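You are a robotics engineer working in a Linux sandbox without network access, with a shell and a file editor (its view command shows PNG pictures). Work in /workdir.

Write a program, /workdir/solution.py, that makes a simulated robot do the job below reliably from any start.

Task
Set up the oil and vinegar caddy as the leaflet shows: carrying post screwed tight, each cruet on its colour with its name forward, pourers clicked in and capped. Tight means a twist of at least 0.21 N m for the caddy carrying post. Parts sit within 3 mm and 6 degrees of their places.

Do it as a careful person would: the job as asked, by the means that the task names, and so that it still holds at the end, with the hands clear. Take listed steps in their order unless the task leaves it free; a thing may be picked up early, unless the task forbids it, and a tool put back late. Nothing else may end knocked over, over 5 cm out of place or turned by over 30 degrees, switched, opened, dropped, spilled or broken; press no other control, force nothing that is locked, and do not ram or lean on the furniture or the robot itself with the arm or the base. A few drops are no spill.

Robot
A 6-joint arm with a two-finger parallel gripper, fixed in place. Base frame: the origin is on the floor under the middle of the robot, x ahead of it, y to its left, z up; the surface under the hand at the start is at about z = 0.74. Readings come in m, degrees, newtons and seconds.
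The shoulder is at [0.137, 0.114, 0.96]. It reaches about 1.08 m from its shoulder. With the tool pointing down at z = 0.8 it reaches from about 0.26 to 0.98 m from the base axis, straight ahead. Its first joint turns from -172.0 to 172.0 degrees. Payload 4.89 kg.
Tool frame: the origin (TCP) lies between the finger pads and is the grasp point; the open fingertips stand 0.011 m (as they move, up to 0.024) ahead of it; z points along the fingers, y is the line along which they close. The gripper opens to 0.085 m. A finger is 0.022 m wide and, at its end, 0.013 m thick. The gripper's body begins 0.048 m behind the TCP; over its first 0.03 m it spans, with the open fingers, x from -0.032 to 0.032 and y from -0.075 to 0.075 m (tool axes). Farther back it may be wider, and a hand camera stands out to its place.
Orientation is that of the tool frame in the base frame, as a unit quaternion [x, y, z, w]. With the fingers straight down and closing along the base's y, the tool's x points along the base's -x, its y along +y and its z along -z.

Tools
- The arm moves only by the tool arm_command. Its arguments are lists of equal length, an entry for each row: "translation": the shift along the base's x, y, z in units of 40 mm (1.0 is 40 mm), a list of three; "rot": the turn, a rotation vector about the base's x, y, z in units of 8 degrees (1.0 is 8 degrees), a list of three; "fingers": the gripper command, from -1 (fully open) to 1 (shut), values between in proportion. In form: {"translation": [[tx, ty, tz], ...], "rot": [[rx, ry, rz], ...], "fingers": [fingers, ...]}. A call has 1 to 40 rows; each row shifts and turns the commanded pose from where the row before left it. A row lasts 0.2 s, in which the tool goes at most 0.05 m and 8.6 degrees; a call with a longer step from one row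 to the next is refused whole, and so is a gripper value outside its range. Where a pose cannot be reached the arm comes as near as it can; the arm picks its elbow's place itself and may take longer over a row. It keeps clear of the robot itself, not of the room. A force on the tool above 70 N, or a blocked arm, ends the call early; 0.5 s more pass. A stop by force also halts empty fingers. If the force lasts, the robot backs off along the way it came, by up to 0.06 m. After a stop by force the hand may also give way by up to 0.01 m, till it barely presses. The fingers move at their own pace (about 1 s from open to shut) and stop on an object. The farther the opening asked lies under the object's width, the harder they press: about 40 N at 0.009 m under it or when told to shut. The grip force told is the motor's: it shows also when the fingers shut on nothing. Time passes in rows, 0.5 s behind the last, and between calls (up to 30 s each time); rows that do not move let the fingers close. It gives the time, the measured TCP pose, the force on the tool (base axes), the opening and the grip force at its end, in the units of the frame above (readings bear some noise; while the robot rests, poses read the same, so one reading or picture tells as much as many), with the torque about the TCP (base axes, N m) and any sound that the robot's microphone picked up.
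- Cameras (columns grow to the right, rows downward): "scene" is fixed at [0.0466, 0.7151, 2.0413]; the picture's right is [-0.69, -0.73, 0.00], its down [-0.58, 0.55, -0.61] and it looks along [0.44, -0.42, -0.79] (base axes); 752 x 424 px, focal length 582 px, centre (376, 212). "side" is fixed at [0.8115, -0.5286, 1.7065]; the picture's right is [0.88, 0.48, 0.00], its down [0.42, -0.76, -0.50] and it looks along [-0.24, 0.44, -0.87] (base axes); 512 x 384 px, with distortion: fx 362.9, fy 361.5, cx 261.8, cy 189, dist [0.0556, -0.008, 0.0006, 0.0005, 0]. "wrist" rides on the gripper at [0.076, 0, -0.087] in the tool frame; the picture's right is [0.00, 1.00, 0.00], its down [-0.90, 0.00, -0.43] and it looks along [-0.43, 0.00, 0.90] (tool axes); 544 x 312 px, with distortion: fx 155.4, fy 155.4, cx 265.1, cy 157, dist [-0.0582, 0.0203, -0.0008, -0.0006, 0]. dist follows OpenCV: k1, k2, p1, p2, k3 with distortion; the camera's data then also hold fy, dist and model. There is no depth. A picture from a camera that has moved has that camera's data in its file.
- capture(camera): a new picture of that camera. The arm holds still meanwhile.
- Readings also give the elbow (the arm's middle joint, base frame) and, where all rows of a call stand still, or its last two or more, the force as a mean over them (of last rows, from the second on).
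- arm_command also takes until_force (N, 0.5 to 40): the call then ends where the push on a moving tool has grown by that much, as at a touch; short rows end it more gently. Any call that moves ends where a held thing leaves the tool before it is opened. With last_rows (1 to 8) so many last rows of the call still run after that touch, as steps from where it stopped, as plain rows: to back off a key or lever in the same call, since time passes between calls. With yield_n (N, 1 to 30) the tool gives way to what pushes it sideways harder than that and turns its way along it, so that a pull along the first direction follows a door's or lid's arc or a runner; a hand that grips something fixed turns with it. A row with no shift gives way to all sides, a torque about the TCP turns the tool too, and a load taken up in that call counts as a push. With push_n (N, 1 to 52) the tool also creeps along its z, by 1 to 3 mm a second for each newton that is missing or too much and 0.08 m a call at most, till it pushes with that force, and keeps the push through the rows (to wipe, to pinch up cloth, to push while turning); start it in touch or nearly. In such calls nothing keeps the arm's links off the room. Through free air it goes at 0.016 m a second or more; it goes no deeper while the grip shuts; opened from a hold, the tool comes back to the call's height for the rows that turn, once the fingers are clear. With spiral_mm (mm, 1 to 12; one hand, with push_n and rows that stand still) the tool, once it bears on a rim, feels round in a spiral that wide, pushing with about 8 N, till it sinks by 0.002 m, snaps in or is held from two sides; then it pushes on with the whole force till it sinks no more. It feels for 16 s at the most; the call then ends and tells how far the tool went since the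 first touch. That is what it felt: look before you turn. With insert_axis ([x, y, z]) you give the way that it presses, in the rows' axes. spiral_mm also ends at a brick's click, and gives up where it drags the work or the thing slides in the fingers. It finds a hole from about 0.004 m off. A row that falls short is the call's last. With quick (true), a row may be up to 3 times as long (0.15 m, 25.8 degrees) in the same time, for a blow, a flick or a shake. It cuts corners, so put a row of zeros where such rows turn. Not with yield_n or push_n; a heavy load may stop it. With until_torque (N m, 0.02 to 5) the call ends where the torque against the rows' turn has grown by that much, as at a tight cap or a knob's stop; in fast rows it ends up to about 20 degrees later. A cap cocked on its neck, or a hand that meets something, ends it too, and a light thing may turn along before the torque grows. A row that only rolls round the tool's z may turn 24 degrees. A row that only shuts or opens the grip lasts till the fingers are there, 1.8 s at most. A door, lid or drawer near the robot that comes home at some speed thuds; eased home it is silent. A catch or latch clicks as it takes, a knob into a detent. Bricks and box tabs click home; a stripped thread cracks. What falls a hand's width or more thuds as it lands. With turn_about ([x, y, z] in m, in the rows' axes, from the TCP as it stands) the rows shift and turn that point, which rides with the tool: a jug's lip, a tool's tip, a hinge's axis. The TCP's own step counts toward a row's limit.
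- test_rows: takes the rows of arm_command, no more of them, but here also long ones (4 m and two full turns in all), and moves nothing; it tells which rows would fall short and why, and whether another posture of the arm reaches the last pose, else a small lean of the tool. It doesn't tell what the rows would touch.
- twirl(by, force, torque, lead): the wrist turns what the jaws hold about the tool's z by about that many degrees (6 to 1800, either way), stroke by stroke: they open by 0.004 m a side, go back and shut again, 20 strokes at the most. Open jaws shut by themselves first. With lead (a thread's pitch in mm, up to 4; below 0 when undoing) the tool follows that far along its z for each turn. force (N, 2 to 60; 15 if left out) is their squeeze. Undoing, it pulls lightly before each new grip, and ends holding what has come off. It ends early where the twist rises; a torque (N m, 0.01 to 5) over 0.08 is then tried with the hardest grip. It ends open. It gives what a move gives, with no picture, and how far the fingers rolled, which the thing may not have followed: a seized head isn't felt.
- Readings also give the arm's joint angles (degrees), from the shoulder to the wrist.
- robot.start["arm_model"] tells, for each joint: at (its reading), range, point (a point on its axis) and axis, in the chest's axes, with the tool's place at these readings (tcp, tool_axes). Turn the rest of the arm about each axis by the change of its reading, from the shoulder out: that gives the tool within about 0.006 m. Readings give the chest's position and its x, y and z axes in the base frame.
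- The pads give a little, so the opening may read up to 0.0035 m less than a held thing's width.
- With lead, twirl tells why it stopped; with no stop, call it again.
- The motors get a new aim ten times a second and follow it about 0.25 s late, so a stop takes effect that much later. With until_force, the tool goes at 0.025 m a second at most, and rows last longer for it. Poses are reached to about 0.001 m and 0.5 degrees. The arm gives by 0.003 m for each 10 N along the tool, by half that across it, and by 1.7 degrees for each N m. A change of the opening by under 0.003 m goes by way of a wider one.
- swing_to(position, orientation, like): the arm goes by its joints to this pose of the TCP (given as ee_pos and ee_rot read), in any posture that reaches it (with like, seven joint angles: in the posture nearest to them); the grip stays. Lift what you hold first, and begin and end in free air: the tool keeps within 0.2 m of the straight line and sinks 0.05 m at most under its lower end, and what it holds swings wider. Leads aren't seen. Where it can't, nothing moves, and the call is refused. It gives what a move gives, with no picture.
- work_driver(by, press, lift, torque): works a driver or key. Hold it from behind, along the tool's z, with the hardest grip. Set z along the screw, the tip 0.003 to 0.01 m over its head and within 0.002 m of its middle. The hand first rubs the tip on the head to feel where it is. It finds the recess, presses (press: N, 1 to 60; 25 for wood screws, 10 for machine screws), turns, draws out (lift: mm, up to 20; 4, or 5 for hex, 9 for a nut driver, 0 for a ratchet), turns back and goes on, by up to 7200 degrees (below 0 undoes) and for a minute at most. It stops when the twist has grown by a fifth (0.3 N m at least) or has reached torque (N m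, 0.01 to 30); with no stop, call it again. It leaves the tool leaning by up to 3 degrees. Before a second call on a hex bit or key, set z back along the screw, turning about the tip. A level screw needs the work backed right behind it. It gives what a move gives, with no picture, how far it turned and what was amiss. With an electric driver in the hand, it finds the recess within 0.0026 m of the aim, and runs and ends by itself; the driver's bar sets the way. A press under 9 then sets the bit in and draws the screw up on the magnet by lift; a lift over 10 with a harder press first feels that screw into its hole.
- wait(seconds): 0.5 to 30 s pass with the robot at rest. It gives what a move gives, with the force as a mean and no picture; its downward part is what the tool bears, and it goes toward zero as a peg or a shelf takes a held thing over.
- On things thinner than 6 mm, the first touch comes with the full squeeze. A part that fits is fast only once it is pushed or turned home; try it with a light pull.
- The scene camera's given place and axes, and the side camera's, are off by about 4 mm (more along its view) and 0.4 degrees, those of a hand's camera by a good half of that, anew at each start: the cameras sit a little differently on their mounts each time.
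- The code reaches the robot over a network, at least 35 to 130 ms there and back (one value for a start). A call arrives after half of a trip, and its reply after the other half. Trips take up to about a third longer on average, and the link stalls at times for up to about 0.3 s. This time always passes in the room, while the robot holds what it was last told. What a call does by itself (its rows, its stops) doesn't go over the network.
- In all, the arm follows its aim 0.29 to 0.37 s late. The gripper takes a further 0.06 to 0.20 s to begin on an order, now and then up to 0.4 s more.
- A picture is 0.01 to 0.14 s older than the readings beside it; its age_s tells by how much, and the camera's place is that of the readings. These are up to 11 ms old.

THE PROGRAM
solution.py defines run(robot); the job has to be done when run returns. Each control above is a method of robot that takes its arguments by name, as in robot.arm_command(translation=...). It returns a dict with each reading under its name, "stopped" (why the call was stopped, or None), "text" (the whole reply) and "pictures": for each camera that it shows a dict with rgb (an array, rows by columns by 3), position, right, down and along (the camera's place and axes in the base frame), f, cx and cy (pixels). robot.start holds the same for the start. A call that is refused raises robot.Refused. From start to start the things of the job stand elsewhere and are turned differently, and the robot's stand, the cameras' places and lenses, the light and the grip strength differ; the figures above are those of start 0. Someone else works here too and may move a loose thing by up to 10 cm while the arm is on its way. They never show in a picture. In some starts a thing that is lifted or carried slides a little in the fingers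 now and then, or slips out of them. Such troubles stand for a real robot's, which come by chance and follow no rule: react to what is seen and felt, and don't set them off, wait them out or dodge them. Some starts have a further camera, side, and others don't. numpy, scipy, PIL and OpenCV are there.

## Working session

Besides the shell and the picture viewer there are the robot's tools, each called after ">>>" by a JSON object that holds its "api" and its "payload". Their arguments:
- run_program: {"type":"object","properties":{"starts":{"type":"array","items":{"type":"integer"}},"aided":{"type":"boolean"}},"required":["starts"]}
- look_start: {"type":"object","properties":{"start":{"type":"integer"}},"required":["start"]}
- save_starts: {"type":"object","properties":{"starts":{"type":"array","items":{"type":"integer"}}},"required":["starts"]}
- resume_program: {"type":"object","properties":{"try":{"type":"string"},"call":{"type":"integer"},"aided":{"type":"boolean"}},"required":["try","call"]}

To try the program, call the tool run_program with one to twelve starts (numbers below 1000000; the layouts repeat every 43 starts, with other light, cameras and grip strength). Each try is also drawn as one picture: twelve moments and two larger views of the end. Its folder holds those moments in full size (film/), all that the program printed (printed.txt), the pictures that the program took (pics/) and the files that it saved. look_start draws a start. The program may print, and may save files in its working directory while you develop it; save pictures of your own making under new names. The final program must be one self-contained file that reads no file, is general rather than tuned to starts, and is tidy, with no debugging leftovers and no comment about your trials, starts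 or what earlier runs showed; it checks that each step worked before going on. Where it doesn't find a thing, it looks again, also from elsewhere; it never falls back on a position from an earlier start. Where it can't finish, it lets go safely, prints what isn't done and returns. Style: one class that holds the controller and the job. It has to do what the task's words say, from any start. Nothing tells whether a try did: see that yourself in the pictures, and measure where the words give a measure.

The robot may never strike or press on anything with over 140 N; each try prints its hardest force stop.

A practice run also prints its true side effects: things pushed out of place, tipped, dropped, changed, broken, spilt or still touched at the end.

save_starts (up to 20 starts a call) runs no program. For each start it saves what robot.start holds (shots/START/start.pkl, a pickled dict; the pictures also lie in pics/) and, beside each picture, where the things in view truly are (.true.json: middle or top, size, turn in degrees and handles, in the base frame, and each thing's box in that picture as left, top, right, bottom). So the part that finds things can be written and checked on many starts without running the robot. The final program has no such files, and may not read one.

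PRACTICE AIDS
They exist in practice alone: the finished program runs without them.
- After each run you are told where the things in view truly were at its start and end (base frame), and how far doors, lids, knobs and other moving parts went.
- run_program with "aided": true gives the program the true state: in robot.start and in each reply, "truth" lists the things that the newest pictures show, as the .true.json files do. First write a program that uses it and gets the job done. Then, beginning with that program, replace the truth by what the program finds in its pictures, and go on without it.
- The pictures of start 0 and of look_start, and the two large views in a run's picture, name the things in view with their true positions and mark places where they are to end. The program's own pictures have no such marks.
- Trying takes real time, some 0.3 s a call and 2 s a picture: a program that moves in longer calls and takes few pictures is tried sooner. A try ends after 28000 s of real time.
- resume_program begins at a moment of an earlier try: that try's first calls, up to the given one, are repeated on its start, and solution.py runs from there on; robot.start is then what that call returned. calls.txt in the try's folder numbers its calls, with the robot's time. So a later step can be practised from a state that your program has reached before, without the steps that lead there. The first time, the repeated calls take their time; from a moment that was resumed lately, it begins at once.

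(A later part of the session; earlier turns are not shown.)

```bash
cd /workdir; cat src/e_job.py
```

```text
    # ---- Picking and placing ----

    def look_at_rail(self, rail):
        ends = world(rail, np.outer([-0.17, 0, 0.17], [1, 0, 0]))
        ahead = self.table.rot[:, 1]
        return [self.look(ends, rail.pos + 0.22 * UP + offset, heading(ahead))
                for offset in (0.06 * rail.rot[:, 0], -0.06 * rail.rot[:, 0] - 0.12 * ahead)]

    def inspect(self, part):
        """Looks at a loose part closely, and round about if it isn't there. Notes its pose; returns the pictures."""
        others = self.room(part)
        for _ in range(3):
            middle = middle_of(part)
            if part.kind == "rail":
                views = self.look_at_rail(part)
                align([part], views, others, [0.005, 0.005, 0, 0, 0, 0.03], 8)
                if align([part], views, others, [0.002, 0.002, 0.0002, 0, 0, 0.01], 4)[0] > 0.4:
                    return views
                break
            views = self.look_round(part, 2 if is_standing(part) and part.kind != "pourer" else 3)
            seed = middle if part.kind in SMALL or not is_standing(part) else part.pos + 0.02 * UP
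            masks = self.masks_for(part.kind, views, others)
            kinds = sorted({kind for kind, _ in self.wanted() if {kind, part.kind} <= set(SMALL)} | {part.kind})
            offers = [offer for kind in kinds if (offer := self.explain(views, masks, others, seed, [kind], part.colour))]
            if not any(offer.support > 0.6 for offer in offers):
                offers += self.find_parts(views, middle, 0.13, others, [(part.kind, part.colour)])
            if not offers:
                break
            vars(part).update(vars(max(offers, key=lambda offer: offer.merit + 0.2 * (offer.kind == part.kind))))
            if np.linalg.norm(middle_of(part) - middle) < 0.02:
                return views
        raise RuntimeError(f"the {part.kind} isn't where it was")

    def grasps(self, part, tilts, left_out=(), awkward=False):
        """The grasps with these tilts that the arm reaches and that leave a gap round the hand, the best first.

        Awkward ones are off the pads' middle or shallow; on a lying part they are at another place, from end
        to end, or lean sideways."""
        *heights, usual_width, bite = np.array(GRIPS[part.kind]) * MM
        lying, axis = not is_standing(part), part.rot[:, 2]
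        holds, asides, leans, yaws = [(heights[lying], usual_width, 0)], [0], [0], np.array([0, 180])
        if part.kind == "rail":
            yaws, asides = yaws + heading(part.rot[:, 0]), (0, -0.025, 0.025)
        elif lying:
            yaws = yaws + heading(axis)
            if awkward:
                holds += [(height * MM, width * MM, 0) for height, width in OTHER_GRIPS.get(part.kind, [])]
                if part.kind in SMALL:
                    holds.append((length_of(part.kind) / 2, np.ptp(skin_of(part.kind) @ (unit(flat(axis)) @ part.rot)), 90))
                asides, leans = (0, -0.006, 0.006, -0.011, 0.011), (0, -10, 10)
        else:
            yaws = np.arange(0, 360, 4) if tilts is STEEP else YAWS
            if awkward:
                holds += [(heights[0] + bite, usual_width, 0)] * (part.kind != "pourer")
                asides = (0, -0.007, 0.007)
        scene, found = obstacles(self.room(part, *left_out)), []
        for (height, width, swing), aside, lean, yaw, tilt in product(holds, asides, leans, yaws, tilts):
            point, rot = world(part, UP * height), turn(turn(UP, swing) @ axis, lean) @ pointing(yaw + swing, tilt)
            depth = 0.012 if lying else bite + 0.006 * abs(np.sin(np.radians(tilt)))
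            depth = min(depth, point[2] - self.floor - 0.0025 - (width / 2 + 0.017) * abs(np.sin(np.radians(lean))))
            pos = point + aside * unit(flat(rot[:, 0])) - rot @ pad_point(width, tilt, depth)
            if depth < 0.002 or not self.can_reach(np.array([pos, pos + 0.03 * UP]), rot).all():
                continue
            cost = (abs(tilt) / 30 + abs(lean) / 10 + (abs(aside) + min(abs(height - holds[0][0]), 0.012)) / 0.008
                    + swing / 45 + self.effort(pos, rot))
            for spare in (0.016, 0.009, 0.006)[:2 + awkward]:
                gap = min(self.clearance(scene, pos, rot, opening, 0.012) for opening in (width + spare, width))
                if gap > 0.001 and lowest_point(rot, width + spare) + pos[2] > self.floor + 0.0015:
                    found.append(SimpleNamespace(pos=pos, rot=rot, width=width, opening=width + spare, gap=gap,
                                                 cost=cost + (0.016 - spare) / 0.008 - gap / 0.003))
                    if gap > 0.006:
                        break
                elif gap < -0.008:
                    break
        return sorted(found, key=lambda grasp: grasp.cost)

    def plumb_grasps(self, part, *left_out):
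        """The grasps of a standing part from straight above."""
        return self.grasps(part, [0], left_out) if is_standing(part) else []

    def any_grasps(self, part):
        return (self.grasps(part, SLANTS) or self.grasps(part, STEEP)
                or self.grasps(part, SLANTS[:5] if is_standing(part) else SLANTS, awkward=True))

    def upright_grasps(self, part, *left_out):
        """The grasps in which the hand can hold a part upright; of a lying one, those that point toward its foot."""
        if is_standing(part):
            return self.any_grasps(part)
        return [grasp for grasp in self.grasps(part, (-52, -45, -38, 38, 45, 52), left_out)
                if grasp.rot[:, 2] @ part.rot[:, 2] < -0.3]

    def effort(self, pos, rot):
        """A small cost for rolling the wrist far from where it is, or toward the end of its range."""
        roll, now = self.posture(pos, rot)[1], self.posture(self.pos, self.rot)[1]
        return abs(roll - now) / 400 + abs(roll) / 400

    def placings(self, part, load, goal, turns, *left_out):
        """Tool poses that bring a part, held as load, to the goal, turned about the vertical by these angles."""
        scene, found = obstacles(self.room(part, *left_out)), []
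        opening = load.width + RELEASE
        for angle in turns:
            rot = turn(UP, angle) @ goal.rot @ load.rot.T
            pos = goal.pos - rot @ load.pos
            if self.can_reach(pos, rot) and self.can_reach(pos + 0.06 * UP, rot):
                gap = self.clearance(scene, pos, rot, opening, 0.012)
                if gap > 0.0015 and lowest_point(rot, opening) + pos[2] > self.floor - MM:
                    cost = self.effort(pos, rot) - gap / 0.004
                    found.append(SimpleNamespace(pos=pos, rot=rot, angle=angle, cost=cost))
        return sorted(found, key=lambda placing: placing.cost)

    def pick(self, part, grasp, views):
        """Grips a part after a last look at it from close by."""
        self.set_fingers(grasp.opening)
        rise = world(part, skin_of(part.kind))[:, 2].max() + 0.045 - grasp.pos[2]
        self.travel(grasp.pos + max(rise, 0.04) * UP, grasp.rot)
        last, before, others = self.snap(), middle_of(part), self.room(part)
        if align([copy_of(part)], [last], others, np.full(6, 1e-4), 3)[0] < 0.15:
            raise RuntimeError(f"the {part.kind} isn't where it was")
        if part.kind != "rail":
            self.refine(part, views + [last], others)
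        pos = grasp.pos + middle_of(part) - before
        self.glide(pos + 0.04 * UP, grasp.rot, 0.012)
        self.glide(pos + 0.03 * UP, grasp.rot, 0.0025)
        if self.glide(pos, grasp.rot, 0.002, until_force=6) and self.seen_pos[2] > pos[2] + 0.002:
            raise RuntimeError(f"the hand met something on its way to the {part.kind}")
        self.set_fingers(0.0)
        self.stay(2)
        width = self.reply["gripper_width"]
        if not -0.006 < width - grasp.width < 0.003:
            raise RuntimeError(f"the fingers didn't get the {part.kind}")
        load = as_load(part, SimpleNamespace(pos=self.seen_pos, rot=self.seen_rot, width=width))
        askew = load.rot[:, 0 if part.kind == "rail" else 2]
        if abs(askew[1]) < 0.5:
            load.pos[1] = 0
            load.rot = Rotation.from_rotvec(np.cross(askew, unit(askew * [1, 0, 1]))).as_matrix() @ load.rot
        self.held, self.in_hand = part, load

    def lift(self, height):
        self.glide(self.pos + 0.012 * UP, step=0.003)
        self.glide(self.pos + (height - 0.012) * UP, step=0.01)

    def let_go(self):
        """Opens the fingers and draws the hand up and off. Returns the part, now where it was put."""
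        part, put = self.held, self.carried()
        part.pos, part.rot = put.pos, put.rot
        opening, self.held, self.in_hand = self.in_hand.width + RELEASE, None, None
        self.set_fingers(opening)
        self.lift(0.045)
        self.opening = OPEN
        return part

    def put_down(self, goal, turns):
        """Sets the held part down at a goal, turned by one of these angles."""
        placings = self.placings(self.held, self.in_hand, goal, turns)
        if not placings:
            raise RuntimeError(f"there is no room to put the {goal.kind} down")
        pos, rot = placings[0].pos, placings[0].rot
        self.travel(pos + 0.035 * UP, rot)
        self.glide(pos + 0.023 * UP, rot, 0.002)
        if not self.glide(pos - 0.016 * UP, rot, 0.001, until_force=2):
            raise RuntimeError(f"the {goal.kind} didn't reach the table")
        part = self.let_go()
        part.pos[2] = goal.pos[2]
        if is_standing(goal):
            part.rot = turn(UP, heading(part.rot[:, 0]))

    def free_spots(self, part):
        """Places on the table with room round them, the best first."""
        grid = world(self.table, plan_grid(np.zeros(3), 0.56, 0.035).reshape(-1, 3))
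        radius = np.linalg.norm(grid[:, :2], axis=1)
        grid = grid[covers(self.table, grid, 0.07) & (radius > 0.45) & (radius < 0.88)]
        grid = grid[np.linalg.norm(flat(grid - middle_of(part)), axis=1) > 0.05]
        scene = obstacles(self.room(part))
        gaps = np.array([distance(scene, point + np.outer([0.005, 0.02], UP), 0.1) for point in grid])
        order = np.argsort(np.linalg.norm(grid - part.pos, axis=1) / 8 - gaps)
        return grid[order][gaps[order] > 0.035]

    def moves_aside(self, part):
        """Grasps and goals that stand a part on a free spot, or else lay it there so that it can be stood up."""
        spots = self.free_spots(part)[:16]
        for spot, grasp in product(spots, self.upright_grasps(part)[:6]):
            yield grasp, thing(part.kind, spot, np.eye(3)), YAWS
        grasps = [] if is_standing(part) else self.any_grasps(part)[:8]
        tilt = np.degrees(np.arccos(part.rot[2, 2])) if grasps and part.kind in SMALL else 89
        for spot, angle in product(spots if grasps else [], (180, 135, 225, 90, 270)):
            feet, rots = resting_poses(part.kind, np.array([[*spot[:2], 0, heading(spot) + angle, tilt]]), self.floor)
            goal = thing(part.kind, feet[0], rots[0])
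            gap = distance(obstacles(self.room(part)), world(goal, skin_of(part.kind)), 0.02)
            if gap > 0.015 and self.upright_grasps(goal, part):
                goal.rot = goal.rot @ turn(UP, heading(goal.rot[2]) - heading(part.rot[2]))
                yield from ((grasp, goal, [0]) for grasp in grasps)

    def way_aside(self, part):
        """The first of a round part's moves aside that the hand has room for, or None."""
        return next(((grasp, goal, turns) for grasp, goal, turns in (self.moves_aside(part) if part.kind in ROUND else [])
                     if self.placings(part, as_load(part, grasp), goal, turns[::2])), None)

    def stand_aside(self, part, views):
        """Moves a part to a free spot. Returns whether there was a way."""
        way = self.way_aside(part)
        if way:
            self.pick(part, way[0], views)
            self.lift(0.045)
            self.put_down(*way[1:])
        return bool(way)

    def make_room(self, part, possible):
        """Moves away one of the fewest loose parts that have to go for some move of a part to become possible."""
        loose = self.loose
        blockers = [item for item in without(loose, part) if item.kind in ROUND]
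        blockers.sort(key=lambda item: (item.kind != "pourer", -np.linalg.norm(middle_of(item) - middle_of(part))))
        for item in list(blockers):
            self.loose = without(loose, *without(blockers, item))
            if possible():
                blockers = without(blockers, item)
        self.loose = without(loose, *blockers)
        helps, self.loose = possible(), loose
        if not (helps and any(self.stand_aside(item, self.inspect(item)) for item in blockers[::-1])):
            self.roll_clear(part)

    def way_to_roll(self, part):
        """The direction in which a lying part gains the most room over it by a short roll or slide, or None."""
        scene, points = obstacles(self.room(part)), world(part, skin_of(part.kind)) + 2 * MM * UP
        grip, offers = world(part, UP * GRIPS[part.kind][1] * MM), []
        for angle in () if is_standing(part) else range(0, 360, 45):
            way = turn(UP, angle) @ unit(flat(part.rot[:, 2]))
            for travel in np.arange(0.01, 0.1, 0.01):
                if not covers(self.table, grip + travel * way, 0.03) or distance(scene, points + travel * way, MM) < 0:
                    break
                room = min(distance(scene, (grip + travel * way + height * UP)[None], 0.045 + 0.35 * height)
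                           - 0.35 * height for height in (0, 0.04, 0.08, 0.12))
                offers.append((room - 0.15 * travel + 0.003 * (angle % 180 == 90), way))
        return max(offers, key=lambda offer: offer[0], default=[None])[-1]

    def rolls(self, part):
        """Strokes (start, end, tool frame) of the shut fingertips over a lying part that roll it toward more room."""
        way, scene = self.way_to_roll(part), obstacles(self.room(part))
        if way is not None:
            low, high, radius = np.array(max(ROUND[part.kind], key=lambda section: min(section[2:4]))[:3]) * MM
            axle = world(part, UP * (low + high) / 2)
            for tilt, swing, lead in product(SLANTS, sorted(range(-180, 180, 30), key=lambda angle: abs(wrap(2 * angle))),
                                             (-0.007, -0.003, 0.001, 0.005)):
                rot = pointing(heading(way) + swing, tilt)
                ends = axle - (radius + fingertip_reach(0)) * rot[:, 2] + np.outer([lead, 0.02 - lead], way)
                if all(self.can_reach(pos, rot) and self.clearance(scene, pos, rot, 0, 0.01) > 0.002 for pos in ends):
                    yield *ends, rot

    def roll_clear(self, part):
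        """Rolls a lying part a little way off whatever keeps the hand from it."""
        start, end, rot = next(self.rolls(part), [None] * 3)
        if rot is None:
            raise RuntimeError(f"there is no room for the hand at the {part.kind}")
        self.set_fingers(0.0)
        self.travel(start + 0.05 * UP, rot)
< truncated lines 256-304 >
... item.colour == colour)]
            if not parts:
                raise RuntimeError(f"no {kind} is to be seen")
            part = min(parts, key=lambda item: min((grasp.cost for grasp in self.plumb_grasps(item)), default=99))
            views = self.inspect(part)
            if part.kind != kind:
                continue
            if kind == "cruet" and is_standing(part):
                near = [view for view in self.survey_views if np.linalg.norm(view.eye - part.pos) < 0.4]
                self.find_name(part, views + near, self.room(part))
            grasp = self.grasp_for(part, goal)
            if grasp:
                self.pick(part, grasp, views)
                return self.lift(0.035)
            if self.plumb_grasps(part):
                self.make_room(part, lambda: self.grasp_for(part, goal))
            elif not self.stand_aside(part, views):
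                self.make_room(part, lambda: self.grasp_for(part, goal) or self.way_aside(part))
        raise RuntimeError(f"the {kind} can't be gripped")

    def find_name(self, cruet, views, others):
        """Looks at a cruet from the sides till it has seen which way the name faces. Returns whether it has."""
        for angles in ((-25, 0, 25), (35, 60), (-35, -60)):
            if read_name(cruet, views, others):
                return True
            views = views + [self.look_at_name(cruet, angles)]
        return read_name(cruet, views, others)

    def look_at_name(self, cruet, angles):
        front = world(cruet, np.array([[0, -24, 40], [0, -24, 80]]) * MM)
        return self.look(front, [world(cruet, turn(UP, angle) @ [0, -0.16, 0.19]) for angle in angles])

    def look_at_seat(self, kind, at):
        """Notes where the caddy stands now, from over the seat that comes next."""
        ahead = self.table.rot[:, 1]
        middle = world(self.base, np.array([[0.6 * at - 70, 0, 22], [0.6 * at + 70, 0, 22]]) * MM)
        eye = middle.mean(0) + max(170 + SEATS[kind], 250) * MM * UP - (0.11 if kind == "rail" else 0.02) * ahead
        if not self.fit_caddy([self.look(middle, eye, heading(ahead) + 90 * (kind == "rail"))], True):
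            raise RuntimeError("the caddy isn't where it was")

    def set_in(self, kind, colour, at):
        """Brings the held part to its seat, with a last look from over it, and presses it home."""
        part, goal = self.held, self.seat_of(kind, colour, at, True)
        placings = self.placings(part, self.in_hand, goal, [0, 180] if kind == "rail" else YAWS)
        if kind in ("cruet", "rail"):
            placings.sort(key=lambda placing: abs(wrap(placing.angle)))
        if not placings:
            raise RuntimeError(f"there is no room to set the {kind} in")
        pos, rot = placings[0].pos, placings[0].rot
        depth, push = FITS[kind]
        self.begun.add((kind, at))
        self.travel(pos + (depth + 27) * MM * UP, rot)
        caddy = [copy_of(item) for item in self.caddy()]
        self.hover = align(caddy, [self.snap()], without(self.loose, part) + [self.carried()], [0.002, 0.002, 0, 0, 0, 0.01])[0], (caddy[0].pos - self.base.pos) / MM
        if self.hover[0] < 0.2:
            raise RuntimeError("the caddy isn't where it was")
        self.glide(pos + (depth + 15) * MM * UP, rot, 0.002)
        touched = self.glide(pos + (depth + 6) * MM * UP, rot, 0.001, until_force=4)
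        if not (touched or self.glide(pos - 0.009 * UP, rot, 0.001, until_force=4)):
            raise RuntimeError(f"the {kind} met nothing at its seat")
        for rows, search in ((3 + depth // 3, {}), (3, {"spiral_mm": 4}), (3, {"spiral_mm": 4})):
            if self.seen_pos[2] > pos[2] + 0.0035 and not self.clicked:
                self.stay(rows, push_n=push, insert_axis=[0, 0, -1], **search)
        if kind in ("pillar", "rail", "pourer") and not self.clicked:
            self.stay(4, push_n=push, insert_axis=[0, 0, -1])
        if self.seen_pos[2] > pos[2] + 0.004 and not self.clicked:
            raise RuntimeError(f"the {kind} doesn't go in")
        if kind == "cruet":
            self.reseat(goal.pos, 0)
        part.at, part.colour, part.fast = at, colour, kind not in PROUD
        self.loose, self.mounted = without(self.loose, part), self.mounted + [part]
        try:
            if kind == "post":
                self.screw_tight(part)
            else:
                self.let_go()
        finally:
            part.pos, part.rot = self.seat_of(kind, colour, at).pos, turn(UP, heading(part.rot[:, 0]))

    def reseat(self, seat, angle):
        """Lifts the held cruet a little in its hole, turns it, and lowers it onto the very middle of its disc."""
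        self.glide(self.pos + 0.003 * UP, step=0.001)
        if angle:
            self.glide(self.pos, turn(UP, angle) @ self.rot)
        for _ in range(3):
            error = flat(seat - self.carried().pos)
            if np.linalg.norm(error) > 0.0004:
                self.glide(self.pos + error, step=0.001)
        self.glide(self.pos - 0.008 * UP, step=0.001, until_force=3)

    def check_seat(self, part):
        """Looks whether a part of the caddy sits at its seat; if not, it no longer counts to the caddy."""
        views = self.look_at_rail(part) if part.kind == "rail" else self.look_round(part, 2)
        if not self.fit_caddy(views, False):
            raise RuntimeError("the caddy isn't where it was")
        seen = copy_of(part)
        turns = [0, 0.01, 0.01] if part.kind == "rail" else [0, 0, 0]
        seen.support, _ = align([seen], views, self.room(part), [0.002, 0.002, 0.002] + turns)
        seen.likeness = 0.45 if part.kind == "rail" else likeness(views, [view.free for view in views], part.kind,
                                                                  part.colour, seen.pos[None], seen.rot[None])[0]
        self.seen = seen
        if seen.support + seen.likeness < 0.85 or np.linalg.norm(seen.pos - part.pos) > 0.0055:
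            self.mounted = without(self.mounted, part)
            raise RuntimeError(f"the {part.kind} doesn't sit in its place")
        if part.kind == "rail":
            part.pos[:2] = seen.pos[:2]
        elif part.colour:
            self.locate(self.fitted("cruet", part.at), views)
        return views

    def locate(self, cruet, views):
        """Notes where in its hole a cruet stands, with what is on it."""
        self.refine(cruet, views, self.room(cruet))
        for item in self.on_top(cruet):
            item.pos[:2] = cruet.pos[:2]

    def screw_tight(self, post):
        """Runs the post in the fingers down its thread, till it takes the twist without turning on."""
        self.held = self.in_hand = None
        for _ in range(4):
            self.note(self.robot.twirl(by=1800, force=15, torque=TWIST, lead=1.0))
            self.pos, self.rot, opening = self.seen_pos, self.seen_rot, self.reply["gripper_width"]
            if "twist" in (self.reply["stopped"] or ""):
                self.set_fingers(0.0)
                self.stay(2)
                post.fast = self.send([self.pos] * 30, turn(np.outer(np.arange(1, 31), UP), -0.7) @ self.rot,
                                      until_torque=TWIST)
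            self.set_fingers(opening)
            if post.fast:
                break
        self.lift(0.045)
        self.opening = OPEN

    def press_home(self, pourer):
        """Presses on a pourer's collar with the fingertips, one to each side of the spout."""
        self.opening = 0.014
        pos = world(pourer, UP * (ROUND["pourer"][2][1] * MM + fingertip_reach(self.opening)))
        scene, rots = obstacles(self.room(pourer)), pointing(YAWS, 0)
        rot = min(rots[self.can_reach(pos, rots)], default=pointing(0, 0),
                  key=lambda rot: self.effort(pos, rot) - self.clearance(scene, pos, rot, self.opening, 0.012) / 0.004)
        self.travel(pos + 0.045 * UP, rot)
        self.glide(pos + 0.033 * UP, rot, 0.002)
        if self.glide(pos - 0.005 * UP, rot, 0.001, until_force=4):
            self.stay(4, push_n=20)
        self.lift(0.045)
        self.opening = OPEN

    def holds_on(self):
        """Whether a light pull at the held pourer takes up the weight of its cruet."""
        start = self.pos
        self.glide(start + 0.007 * UP, step=0.001)
        self.note(self.robot.wait(seconds=4))
        pull = -self.reply["force"][2]
        self.glide(start - 0.004 * UP, step=0.001, until_force=6)
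        return pull > 0.7

    def make_fast(self, part, views):
        """Screws or presses home a post or pourer that sits loose at its seat."""
        if part.kind == "pourer":
            if not self.clicked:
                self.press_home(part)
            part.fast = self.clicked
        grasps = [] if part.fast else self.plumb_grasps(part)
        if grasps:
            seat = part.pos.copy()
            self.pick(part, grasps[0], views)
            if part.kind == "post":
                self.screw_tight(part)
            else:
                part.fast = self.holds_on() or self.clicked
                self.let_go()
            part.pos, part.rot = seat, np.eye(3)
        if not part.fast:
            raise RuntimeError(f"the {part.kind} doesn't get fast")

    def turn_in_place(self, cruet, angle, views):
        """Centres a cruet on its disc and turns it by an angle, or by as much of it as there is room for."""
        on_top, seat = self.on_top(cruet), self.seat_of("cruet", cruet.colour, cruet.at).pos
        grasps = self.plumb_grasps(cruet, *on_top)[:20]
        for share in (1, 0.7, 0.45, 0.25):
            goal = thing("cruet", seat, turn(UP, share * angle) @ cruet.rot)
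            moves = [(grasp, placing) for grasp in grasps
                     for placing in self.placings(cruet, as_load(cruet, grasp), goal, [0], *on_top)
                     if abs(self.posture(placing.pos, placing.rot)[1] - self.posture(grasp.pos, grasp.rot)[1]) < 181]
            if moves:
                self.pick(cruet, min(moves, key=lambda move: move[0].cost + move[1].cost)[0], views)
                self.reseat(seat, share * angle)
                self.let_go()
                cruet.pos, cruet.rot = seat, turn(UP, heading(cruet.rot[:, 0]))
                return
        raise RuntimeError("there is no room to turn the cruet")

    def true_up(self, cruet, views, degrees, millimetres):
        """Reads the name of a cruet in the caddy, and sets it right till it is centred and faces the front."""
        for leniency in (1, 1.1, 1.2, 1.3, 1.4):
            fronts = [self.look_at_name(cruet, [angle]) for angle in (-25, 25)]
            found = self.fit_caddy(views + fronts, False)
            self.locate(cruet, views + fronts)
            if not found or cruet.support < 0.3:
                raise RuntimeError("the cruet isn't where it was")
            seen, others = copy_of(cruet), self.room(cruet)
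            self.refine(seen, fronts, others)
            sure = self.find_name(seen, fronts, others)
            cruet.rot, error = seen.rot, wrap(heading(self.base.rot[:, 0]) - heading(seen.rot[:, 0]))
            offset = np.linalg.norm(flat(cruet.pos - self.seat_of("cruet", cruet.colour, cruet.at).pos))
            self.name_error = round(error, 1), bool(sure), round(offset / MM, 1)
            if abs(error) > leniency * degrees or offset > leniency * millimetres * MM:
                self.turn_in_place(cruet, error, views + fronts)
                views = self.look_round(cruet, 1)
            elif sure:
                return
        raise RuntimeError("the cruet doesn't come to stand right")

    def mount(self, kind, colour, at):
        """Does one step of the leaflet, or what is left of it. Returns pictures of the part in its seat."""
        if not self.fitted(kind, at):
            self.clear_caddy()
            self.look_at_seat(kind, at)
            self.fetch(kind, colour, at)
            self.clicked = False
            self.set_in(kind, colour, at)
        part = self.fitted(kind, at)
        views = self.check_seat(part)
        if not part.fast:
            self.make_fast(part, views)
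        if kind == "cruet":
            self.true_up(part, views, 2.5, 1.7)
        return views

    def free_hand(self):
        """Puts back what the hand still holds and draws it up."""
        part = self.held
        if not part or self.reply["gripper_width"] < self.in_hand.width - 0.005:
            self.held = self.in_hand = None
            self.set_fingers(min(self.reply["gripper_width"] + RELEASE, OPEN))
            self.lift(0.05)
            self.opening = OPEN
        elif any(part is item for item in self.mounted):
            self.glide(self.pos - 0.012 * UP, step=0.001, until_force=3)
            self.let_go()
        else:
            self.lift(0.06)
            self.put_down(copy_of(part), YAWS if part.kind in ROUND and is_standing(part) else [0])

    def recover(self, attempt, kind, colour, at):
        """Frees the hand and looks over the table again; a part that was on its way may be in its seat after all."""
        self.free_hand()
        if (kind, at) in self.begun and not self.fitted(kind, at):
            part = self.seat_of(kind, colour, at)
            part.at, part.fast = at, kind not in PROUD
            self.mounted.append(part)
            with suppress(RuntimeError):
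                self.check_seat(part)
        self.survey(0.05 * (attempt % 3 - 1))

    def persist(self, action, step):
        """Tries an action for a step of the leaflet till it works, with a fresh look round after each trouble."""
        for attempt in range(TRIES):
            try:
                if not self.eye_error.any():
                    self.get_bearings()
                if attempt or not self.survey_views:
                    self.recover(attempt + 1, *step)
                return action(*step)
            except (RuntimeError, self.robot.Refused) as trouble:
                print(f"{describe(step)}: {trouble}.")
        raise RuntimeError(f"{describe(step)} didn't work in {TRIES} tries")

    def last_look(self, kind, colour, at):
        """Makes sure that a cruet is still capped and still shows its name."""
        views = self.mount(kind, colour, at)
        self.true_up(self.fitted("cruet", at), views, 3.3, 1.8)

    def work(self):
        tasks = [(self.mount, step) for step in STEPS] + [(self.last_look, step) for step in STEPS[-4:]]
        try:
            while tasks:
                self.persist(*tasks[0])
                tasks.pop(0)
            print("The caddy is set up.")
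        except RuntimeError as trouble:
            print(f"Stopped, as {trouble}. Not done or not checked: "
                  + ", ".join(dict.fromkeys(describe(step) for _, step in tasks)) + ".")
            with suppress(RuntimeError, self.robot.Refused):
                self.free_hand()
        with suppress(RuntimeError, self.robot.Refused):
            self.glide(np.r_[self.pos[:2], max(self.pos[2], self.floor + 0.36)])


def run(robot):
    Caddy(robot).work()
```

```bash
cd /workdir; sed -n 250,310p src/e_job.py; echo =========; cat src/c_arm.py
```

```text
        """Rolls a lying part a little way off whatever keeps the hand from it."""
        start, end, rot = next(self.rolls(part), [None] * 3)
        if rot is None:
            raise RuntimeError(f"there is no room for the hand at the {part.kind}")
        self.set_fingers(0.0)
        self.travel(start + 0.05 * UP, rot)
        self.glide(start + 0.02 * UP, rot, 0.003)
        if self.glide(start - 0.004 * UP, rot, 0.001, until_force=2):
            self.glide(self.pos + end - start, rot, 0.002, push_n=3, insert_axis=[0, 0, -1])
            part.pos = part.pos + (end - start) / 2
        self.lift(0.045)
        self.opening = OPEN

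    def clear_caddy(self):
        """Takes off whatever has come to lie on the base or the rail."""
        for part in [item for item in self.loose if item.kind in ROUND]:
            points = world(part, skin_of(part.kind))
            if any(item.kind in ("base", "rail") and covers(item, points, 0.002).any() for item in self.room()):
                for _ in range(TRIES):
                    if self.stand_aside(part, self.inspect(part)):
                        break
                    self.make_room(part, lambda: self.way_aside(part))

    # ---- The job ----

    def seat_of(self, kind, colour, at, proud=False):
        """Where a part belongs, or where it is set in; pourers and caps go by where their cruet stands."""
        seat = thing(kind, world(self.base, np.array([at, 0, SEATS[kind] + proud * PROUD.get(kind, 0)]) * MM),
                     self.base.rot, colour)
        if kind in ("pourer", "cap"):
            seat.pos[:2] = self.fitted("cruet", at).pos[:2]
        return seat

    def fitted(self, kind, at):
        return next((item for item in self.mounted if item.kind == kind and item.at == at), None)

    def on_top(self, cruet):
        return list(filter(None, [self.fitted("pourer", cruet.at), self.fitted("cap", cruet.at)]))

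    def grasp_for(self, part, goal):
        """The best grasp in which the hand can bring a part to its seat, or None."""
        grasps = self.plumb_grasps(part)
        if part.kind in ("pourer", "cap") and not grasps:
            grasps = self.upright_grasps(part)
        for turns in {"cruet": [[0], YAWS], "rail": [[0, 180]]}.get(part.kind, [YAWS]):
            for grasp in grasps if len(turns) < 3 else grasps[:4]:
                if self.placings(part, as_load(part, grasp), goal, turns):
                    return grasp
        return None

    def fetch(self, kind, colour, at):
        """Picks up a part of this kind so that it can be set in from above."""
        goal = self.seat_of(kind, colour, at, True)
        for _ in range(12):
            parts = [item for item in self.loose if item.kind == kind and (kind != "cruet" or item.colour == colour)]
            if not parts:
                raise RuntimeError(f"no {kind} is to be seen")
            part = min(parts, key=lambda item: min((grasp.cost for grasp in self.plumb_grasps(item)), default=99))
            views = self.inspect(part)
            if part.kind != kind:
                continue
=========


class Caddy:
    """The controller and the job. A step that doesn't work raises RuntimeError and is tried afresh."""

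    def __init__(self, robot):
        self.robot, self.clicked, self.begun = robot, False, set()
        self.note(robot.start)
        self.pos, self.rot = self.seen_pos, self.seen_rot
        self.opening = OPEN
        self.floor = TABLE_HEIGHT
        self.eye_error = np.zeros(6)
        self.wood = self.base = self.table = self.held = self.in_hand = None
        self.fixtures, self.cradles, self.loose, self.mounted, self.survey_views = [], [], [], [], []
        model = robot.start["arm_model"]
        points, axes = np.array(model["point"]), np.array(model["axis"])
        links = np.diff(points[[1, 3, 4]], axis=0)
        self.upper_arm, self.forearm = np.linalg.norm(np.cross(links, axes[1]), axis=1)
        self.side = (points[5] - points[0]) @ axes[1]
        self.wrist = abs((points[6] - points[5]) @ axes[5])
        self.hand_length = (model["tcp"] - points[5]) @ axes[6]
        self.shoulder = robot.start["chest position"] + np.r_[points[0, :2], points[1, 2]]

    # ---- The arm ----

    def note(self, reply):
        self.reply = reply
        self.clicked |= "snap" in reply["text"]
        self.seen_pos = np.array(reply["ee_pos"], float)
        self.seen_rot = Rotation.from_quat(reply["ee_rot"]).as_matrix()

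    def posture(self, pos, rot):
        """For tool poses: how far the arm overreaches, the last joint's angle, and points on the outer links."""
        wrist = pos - self.hand_length * rot[..., 2] - self.shoulder
        swing = np.arctan2(wrist[..., 1], wrist[..., 0]) - np.arcsin(
            self.side / np.maximum(np.linalg.norm(wrist[..., :2], axis=-1), self.side))
        normal = np.stack([-np.sin(swing), np.cos(swing), np.zeros_like(swing)], axis=-1)
        knuckle = wrist + self.wrist * unit(np.cross(normal, rot[..., 2]))
        arm_end = knuckle - self.side * normal
        excess = np.linalg.norm(arm_end, axis=-1) - (self.upper_arm + self.forearm - 0.012)
        roll = np.arctan2((np.cross(normal, rot[..., 1]) * rot[..., 2]).sum(-1), (normal * rot[..., 1]).sum(-1))
        return excess, np.degrees(roll), self.shoulder + np.stack([wrist, knuckle, arm_end], axis=-2)

    def within_reach(self, pos, rot):
        """The positions, drawn toward the shoulder as far as the arm needs."""
        for _ in range(4):
            excess = np.maximum(self.posture(pos, rot)[0] + 0.001, 0)
            pos = pos - unit(flat(pos - self.shoulder)) * 1.1 * excess[..., None]
        return pos

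    def can_reach(self, pos, rot):
        excess, roll, _ = self.posture(pos, rot)
        return (excess < 0) & (abs(roll) < 169) & (np.linalg.norm(pos[..., :2] - self.shoulder[:2], axis=-1) > 0.26)

    def clearance(self, scene, pos, rot, opening, limit, load=None):
        """The gap between the obstacles and the hand, its load and the wrist, up to a limit."""
        points = hand_of(round(opening / MM))[1]
        if load is not None:
            points = np.r_[points, world(load, skin_of(load.kind))]
        return min(distance(scene, points @ rot.T + pos, limit),
                   distance(scene, self.posture(pos, rot)[2], limit + 0.065) - 0.065)

    def send(self, positions, rotations, **options):
        """Runs through poses, one to a row. Returns whether a force or twist that was asked for ended it.

        self.pos and self.rot estimate the arm's aim; they lean toward the readings, as the rows drift."""
        for first in range(0, len(positions), 40):
            places = np.r_[[self.pos], positions[first:first + 40]]
            frames = np.r_[[self.rot], rotations[first:first + 40]]
            shifts = np.diff(places, axis=0)
            self.note(self.robot.arm_command(
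                translation=(shifts / 0.04).tolist(),
                rot=(rotvec(frames[1:] @ frames[:-1].transpose(0, 2, 1)) / 8).tolist(),
                fingers=[1 - 2 * self.opening / OPEN] * len(shifts), **options))
            self.pos, self.rot = places[-1], frames[-1]
            stop = self.reply["stopped"] or ""
            fell_short = "out of reach" in self.reply["text"]
            if stop or fell_short or "push_n" in options:
                self.pos, self.rot = self.seen_pos, self.seen_rot
            elif shifts.any():
                trust = 0.7 if abs(shifts).max() < 0.0035 else 0.4
                self.pos = self.pos + trust * (self.seen_pos - self.pos)
                self.rot = turn(rotvec(self.seen_rot @ self.rot.T), 0.4) @ self.rot
            if stop and not fell_short and "until_force" in options:
                way = unit(places[-1] - places[0])
                self.pos, self.rot = places[0] + way * ((self.seen_pos - places[0]) @ way), frames[-1]
            if self.held and ("left the tool" in stop or self.reply["gripper_width"] < self.in_hand.width - 0.005):
                raise RuntimeError(f"the {self.held.kind} slipped out of the fingers")
            if fell_short or "passed its limit" in stop or (stop and not options):
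                raise RuntimeError(f"the arm stopped short ({stop or 'out of reach'})")
            if stop:
                return True
        return False

    def stay(self, rows=1, **options):
        return self.send([self.pos] * rows, [self.rot] * rows, **options)

    @staticmethod
    def sweep(start, end, twist, step):
        """Poses from one pose to another: a turn by twist about the vertical, blended with what remains."""
        rest = rotvec(turn(UP, -twist) @ end[1] @ start[1].T)
        rows = int(max(np.linalg.norm(end[0] - start[0]) / step, np.hypot(twist, np.linalg.norm(rest)) / 7.5)) + 1
        shares = np.arange(1, rows + 1)[:, None] / rows
        return start[0] + shares * (end[0] - start[0]), turn(shares * UP, twist) @ turn(shares * rest, 1) @ start[1]

    def glide(self, pos, rot=None, step=0.02, **options):
        """Goes straight to a pose nearby."""
        rot = self.rot if rot is None else rot
        twist = wrap(heading(rot[:, 1]) - heading(self.rot[:, 1]))
        positions, rotations = self.sweep((self.pos, self.rot), (pos, rot), twist, step)
        return self.send(self.within_reach(positions, rotations), rotations, **options)

    def clear_heights(self, scene, line, frames, lowest, opening):
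        """For each pose of a line, the least height that keeps the hand clear of the scene; None if one has none."""
        margin, levels, level, heights = 0.018 if self.held else 0.014, np.arange(lowest, max(lowest, 1.25) + MM, 0.015), 0, []
        for place, frame in zip(line, frames):
            def clear(index):
                pos = self.within_reach(np.r_[place[:2], levels[index]], frame)
                return self.clearance(scene, pos, frame, opening, margin + MM, self.in_hand) > margin

            while self.held and level > 0 and clear(level - 1):
                level -= 1
            level = next(filter(clear, range(level, len(levels))), None)
            if level is None:
                return None
            heights.append(levels[level])
        return np.array(heights)

    def route(self, pos, rot, via=None):
        """Rows that lead up, across and down to a pose, or None. A load follows the lie of things under it."""
        things, scene = obstacles(self.room()), obstacles(self.room() + self.clutter(self.fitted("rail", 0)))
        twist, start = wrap(heading(rot[:, 1]) - heading(self.rot[:, 1])), (self.pos, self.rot)
        opening = max(self.opening, self.reply["gripper_width"])
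        for way in (twist, twist - 360 * np.sign(twist)):
            legs = [([self.pos], [self.rot]), self.sweep(start, (pos if via is None else via, rot), way, 0.03)]
            line, frames = joined(legs if via is None else legs + [self.sweep((via, rot), (pos, rot), 0, 0.03)])
            rolls = self.posture(self.within_reach(line, frames), frames)[1]
            if abs(rolls[1:]).max() > 173 or abs(np.diff(rolls)).max() > 60:
                continue
            heights = self.clear_heights(scene, line, frames, (min if self.held else max)(self.pos[2], pos[2]), opening)
            if heights is None:
                continue
            heights[[0, -1]] = np.maximum(heights, line[:, 2])[[0, -1]]
            rows_apart = np.maximum(abs(np.subtract.outer(*[np.arange(len(line))] * 2)) - 1, 0)
            line[:, 2] = (heights - (0.03 if self.held else 0) * rows_apart).max(1)
            rise, descent = self.sweep(start, (line[0], self.rot), 0, 0.03), self.sweep((line[-1], rot), (pos, rot), 0, 0.03)
            if all(self.clearance(things, self.within_reach(place, rot), rot, opening, MM, self.in_hand) > 0
                   for place in descent[0][:-1]):
                line, frames = joined([rise, (line, frames), ([line[-1]], [rot]), descent, ([pos], [rot])])
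                return self.within_reach(line, frames), frames
        return None

    def travel(self, pos, rot):
        """Goes to a pose. A load takes the way that keeps it lowest and well inside the table's edges."""
        def risk(rows):
            outside = sum(~covers(self.table, rows[0], edge) for edge in (0.04, 0.09))
            return np.sum(rows[0][:, 2] - self.pos[2] + 0.05 + 0.1 * outside)

        vias = np.r_[pos[:2], self.pos[2]] + np.r_[circle(90, 0, count=8), circle(150, 0, count=10)]
        vias = vias[self.can_reach(vias, rot)] if self.held else []
        routes = list(filter(None, [self.route(pos, rot, via) for via in [None, *vias]]))
        if not routes:
            raise RuntimeError("there is no clear way for the hand")
        self.send(*(min(routes, key=risk) if self.held else routes[0]))

    def set_fingers(self, opening):
        self.opening = opening
        self.stay()

    # ---- Looking ----

    def clutter(self, tall=False):
        """The space over the table and the base in which something may stand that wasn't seen there.

        A load goes by what was seen just before, so that it can stay low."""
        top = self.floor + (0.012 if self.held else CADDY_HEIGHT if tall else length_of("post"))
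        stacks = [thing("stack", self.base.pos, self.base.rot)] if self.fitted("rail", 0) and not self.held else []
        return [thing("clutter", [0.7, 0, top], turn(UP, 90))] + stacks

    def carried(self):
        """The held thing where it is now."""
        return thing(self.held.kind, self.seen_pos + self.seen_rot @ self.in_hand.pos, self.seen_rot @ self.in_hand.rot,
                     self.held.colour)

    def snap(self):
        reply = self.robot.capture(camera="wrist")
        self.clicked |= "snap" in reply["text"]
        view = make_view(reply["pictures"]["wrist"], self.eye_error)
        hand = SimpleNamespace(solids=hand_of(round(self.reply["gripper_width"] / MM))[0], pos=self.seen_pos,
                               rot=self.seen_rot)
        view.free &= ~cover(view, [hand], 3 if self.eye_error.any() else 8)
        if self.wood is not None:
            add_tones(view, self.wood)
        return view

    def look(self, points, eyes, yaw=None, yaw_slack=150.0):
        """Takes a picture of the points, from as near to one of the wished places as the arm can safely get."""
        points, eyes = np.atleast_2d(points), np.atleast_2d(eyes)
        yaw = heading(self.rot[:, 1]) - 90 if yaw is None else yaw
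        index, turns, tilts, lifts = np.array(list(product(
            range(len(eyes)), range(-180, 180, 15), (0, 12, 25, 38), (0, 0.025, 0.05, 0.09, 0.14, 0.2)))).T
        wishes, rots = eyes[index.astype(int)], pointing(yaw + turns, tilts)
        places = self.within_reach(wishes + np.outer(lifts, UP) - rots @ CAMERA, rots)
        cameras = places + rots @ CAMERA
        rays = (points - cameras[:, None]) @ rots @ CAMERA_AXES.T
        across, down = np.moveaxis(rays[..., :2] / np.maximum(rays[..., 2:], 0.02), -1, 0)
        outside = np.maximum(abs(across) - 1.1, 0) + np.maximum(abs(down + 0.42) - 0.4, 0)
        others = [item for item in self.room() if distance(obstacles([item]), points, 0.01) > 0.002]
        screened = np.array([hidden(obstacles(others).planes, eye, points).mean() for eye in eyes])
        cost = (np.linalg.norm(cameras - wishes, axis=1) / 0.03 + 15 * outside.mean(1) + abs(down.mean(1) + 0.35)
                + abs(turns) / yaw_slack + tilts / 50 + 5 * screened[index.astype(int)])
        scene = obstacles(self.room() + self.clutter())
        usable = self.can_reach(places, rots) & (places[:, 2] > self.floor + 0.15)
        for choice in np.flatnonzero(usable)[np.argsort(cost[usable])][:600]:
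            if self.clearance(scene, places[choice], rots[choice], self.opening, 0.02) > 0.015:
                rows = self.route(places[choice], rots[choice])
                if rows is not None:
                    self.send(*rows)
                    return self.snap()
        raise RuntimeError("there is no place to look from")

    def look_round(self, item, count):
        """Pictures of a thing from straight above and then from sides that differ, none of them along its axis."""
        middle = middle_of(item)
        points = world(item, np.outer([0, 0.5, 1], UP) * length_of(item.kind))
        views = [self.look(points, np.r_[middle[:2], max(self.floor + 0.245, points[:, 2].max() + 0.13)])]
        ring = circle(135, 0, count=12)
        sides = np.r_[middle[:2], max(self.floor + 0.22, middle[2] + 0.14)] + ring[abs(unit(ring) @ item.rot[:, 2]) < 0.75]
        while len(views) < count:
            apart = np.min([np.linalg.norm(flat(sides - view.eye), axis=1) for view in views], axis=0)
            views.append(self.look(points, sides[apart > min(0.12, 0.75 * apart.max())]))
        return views
```

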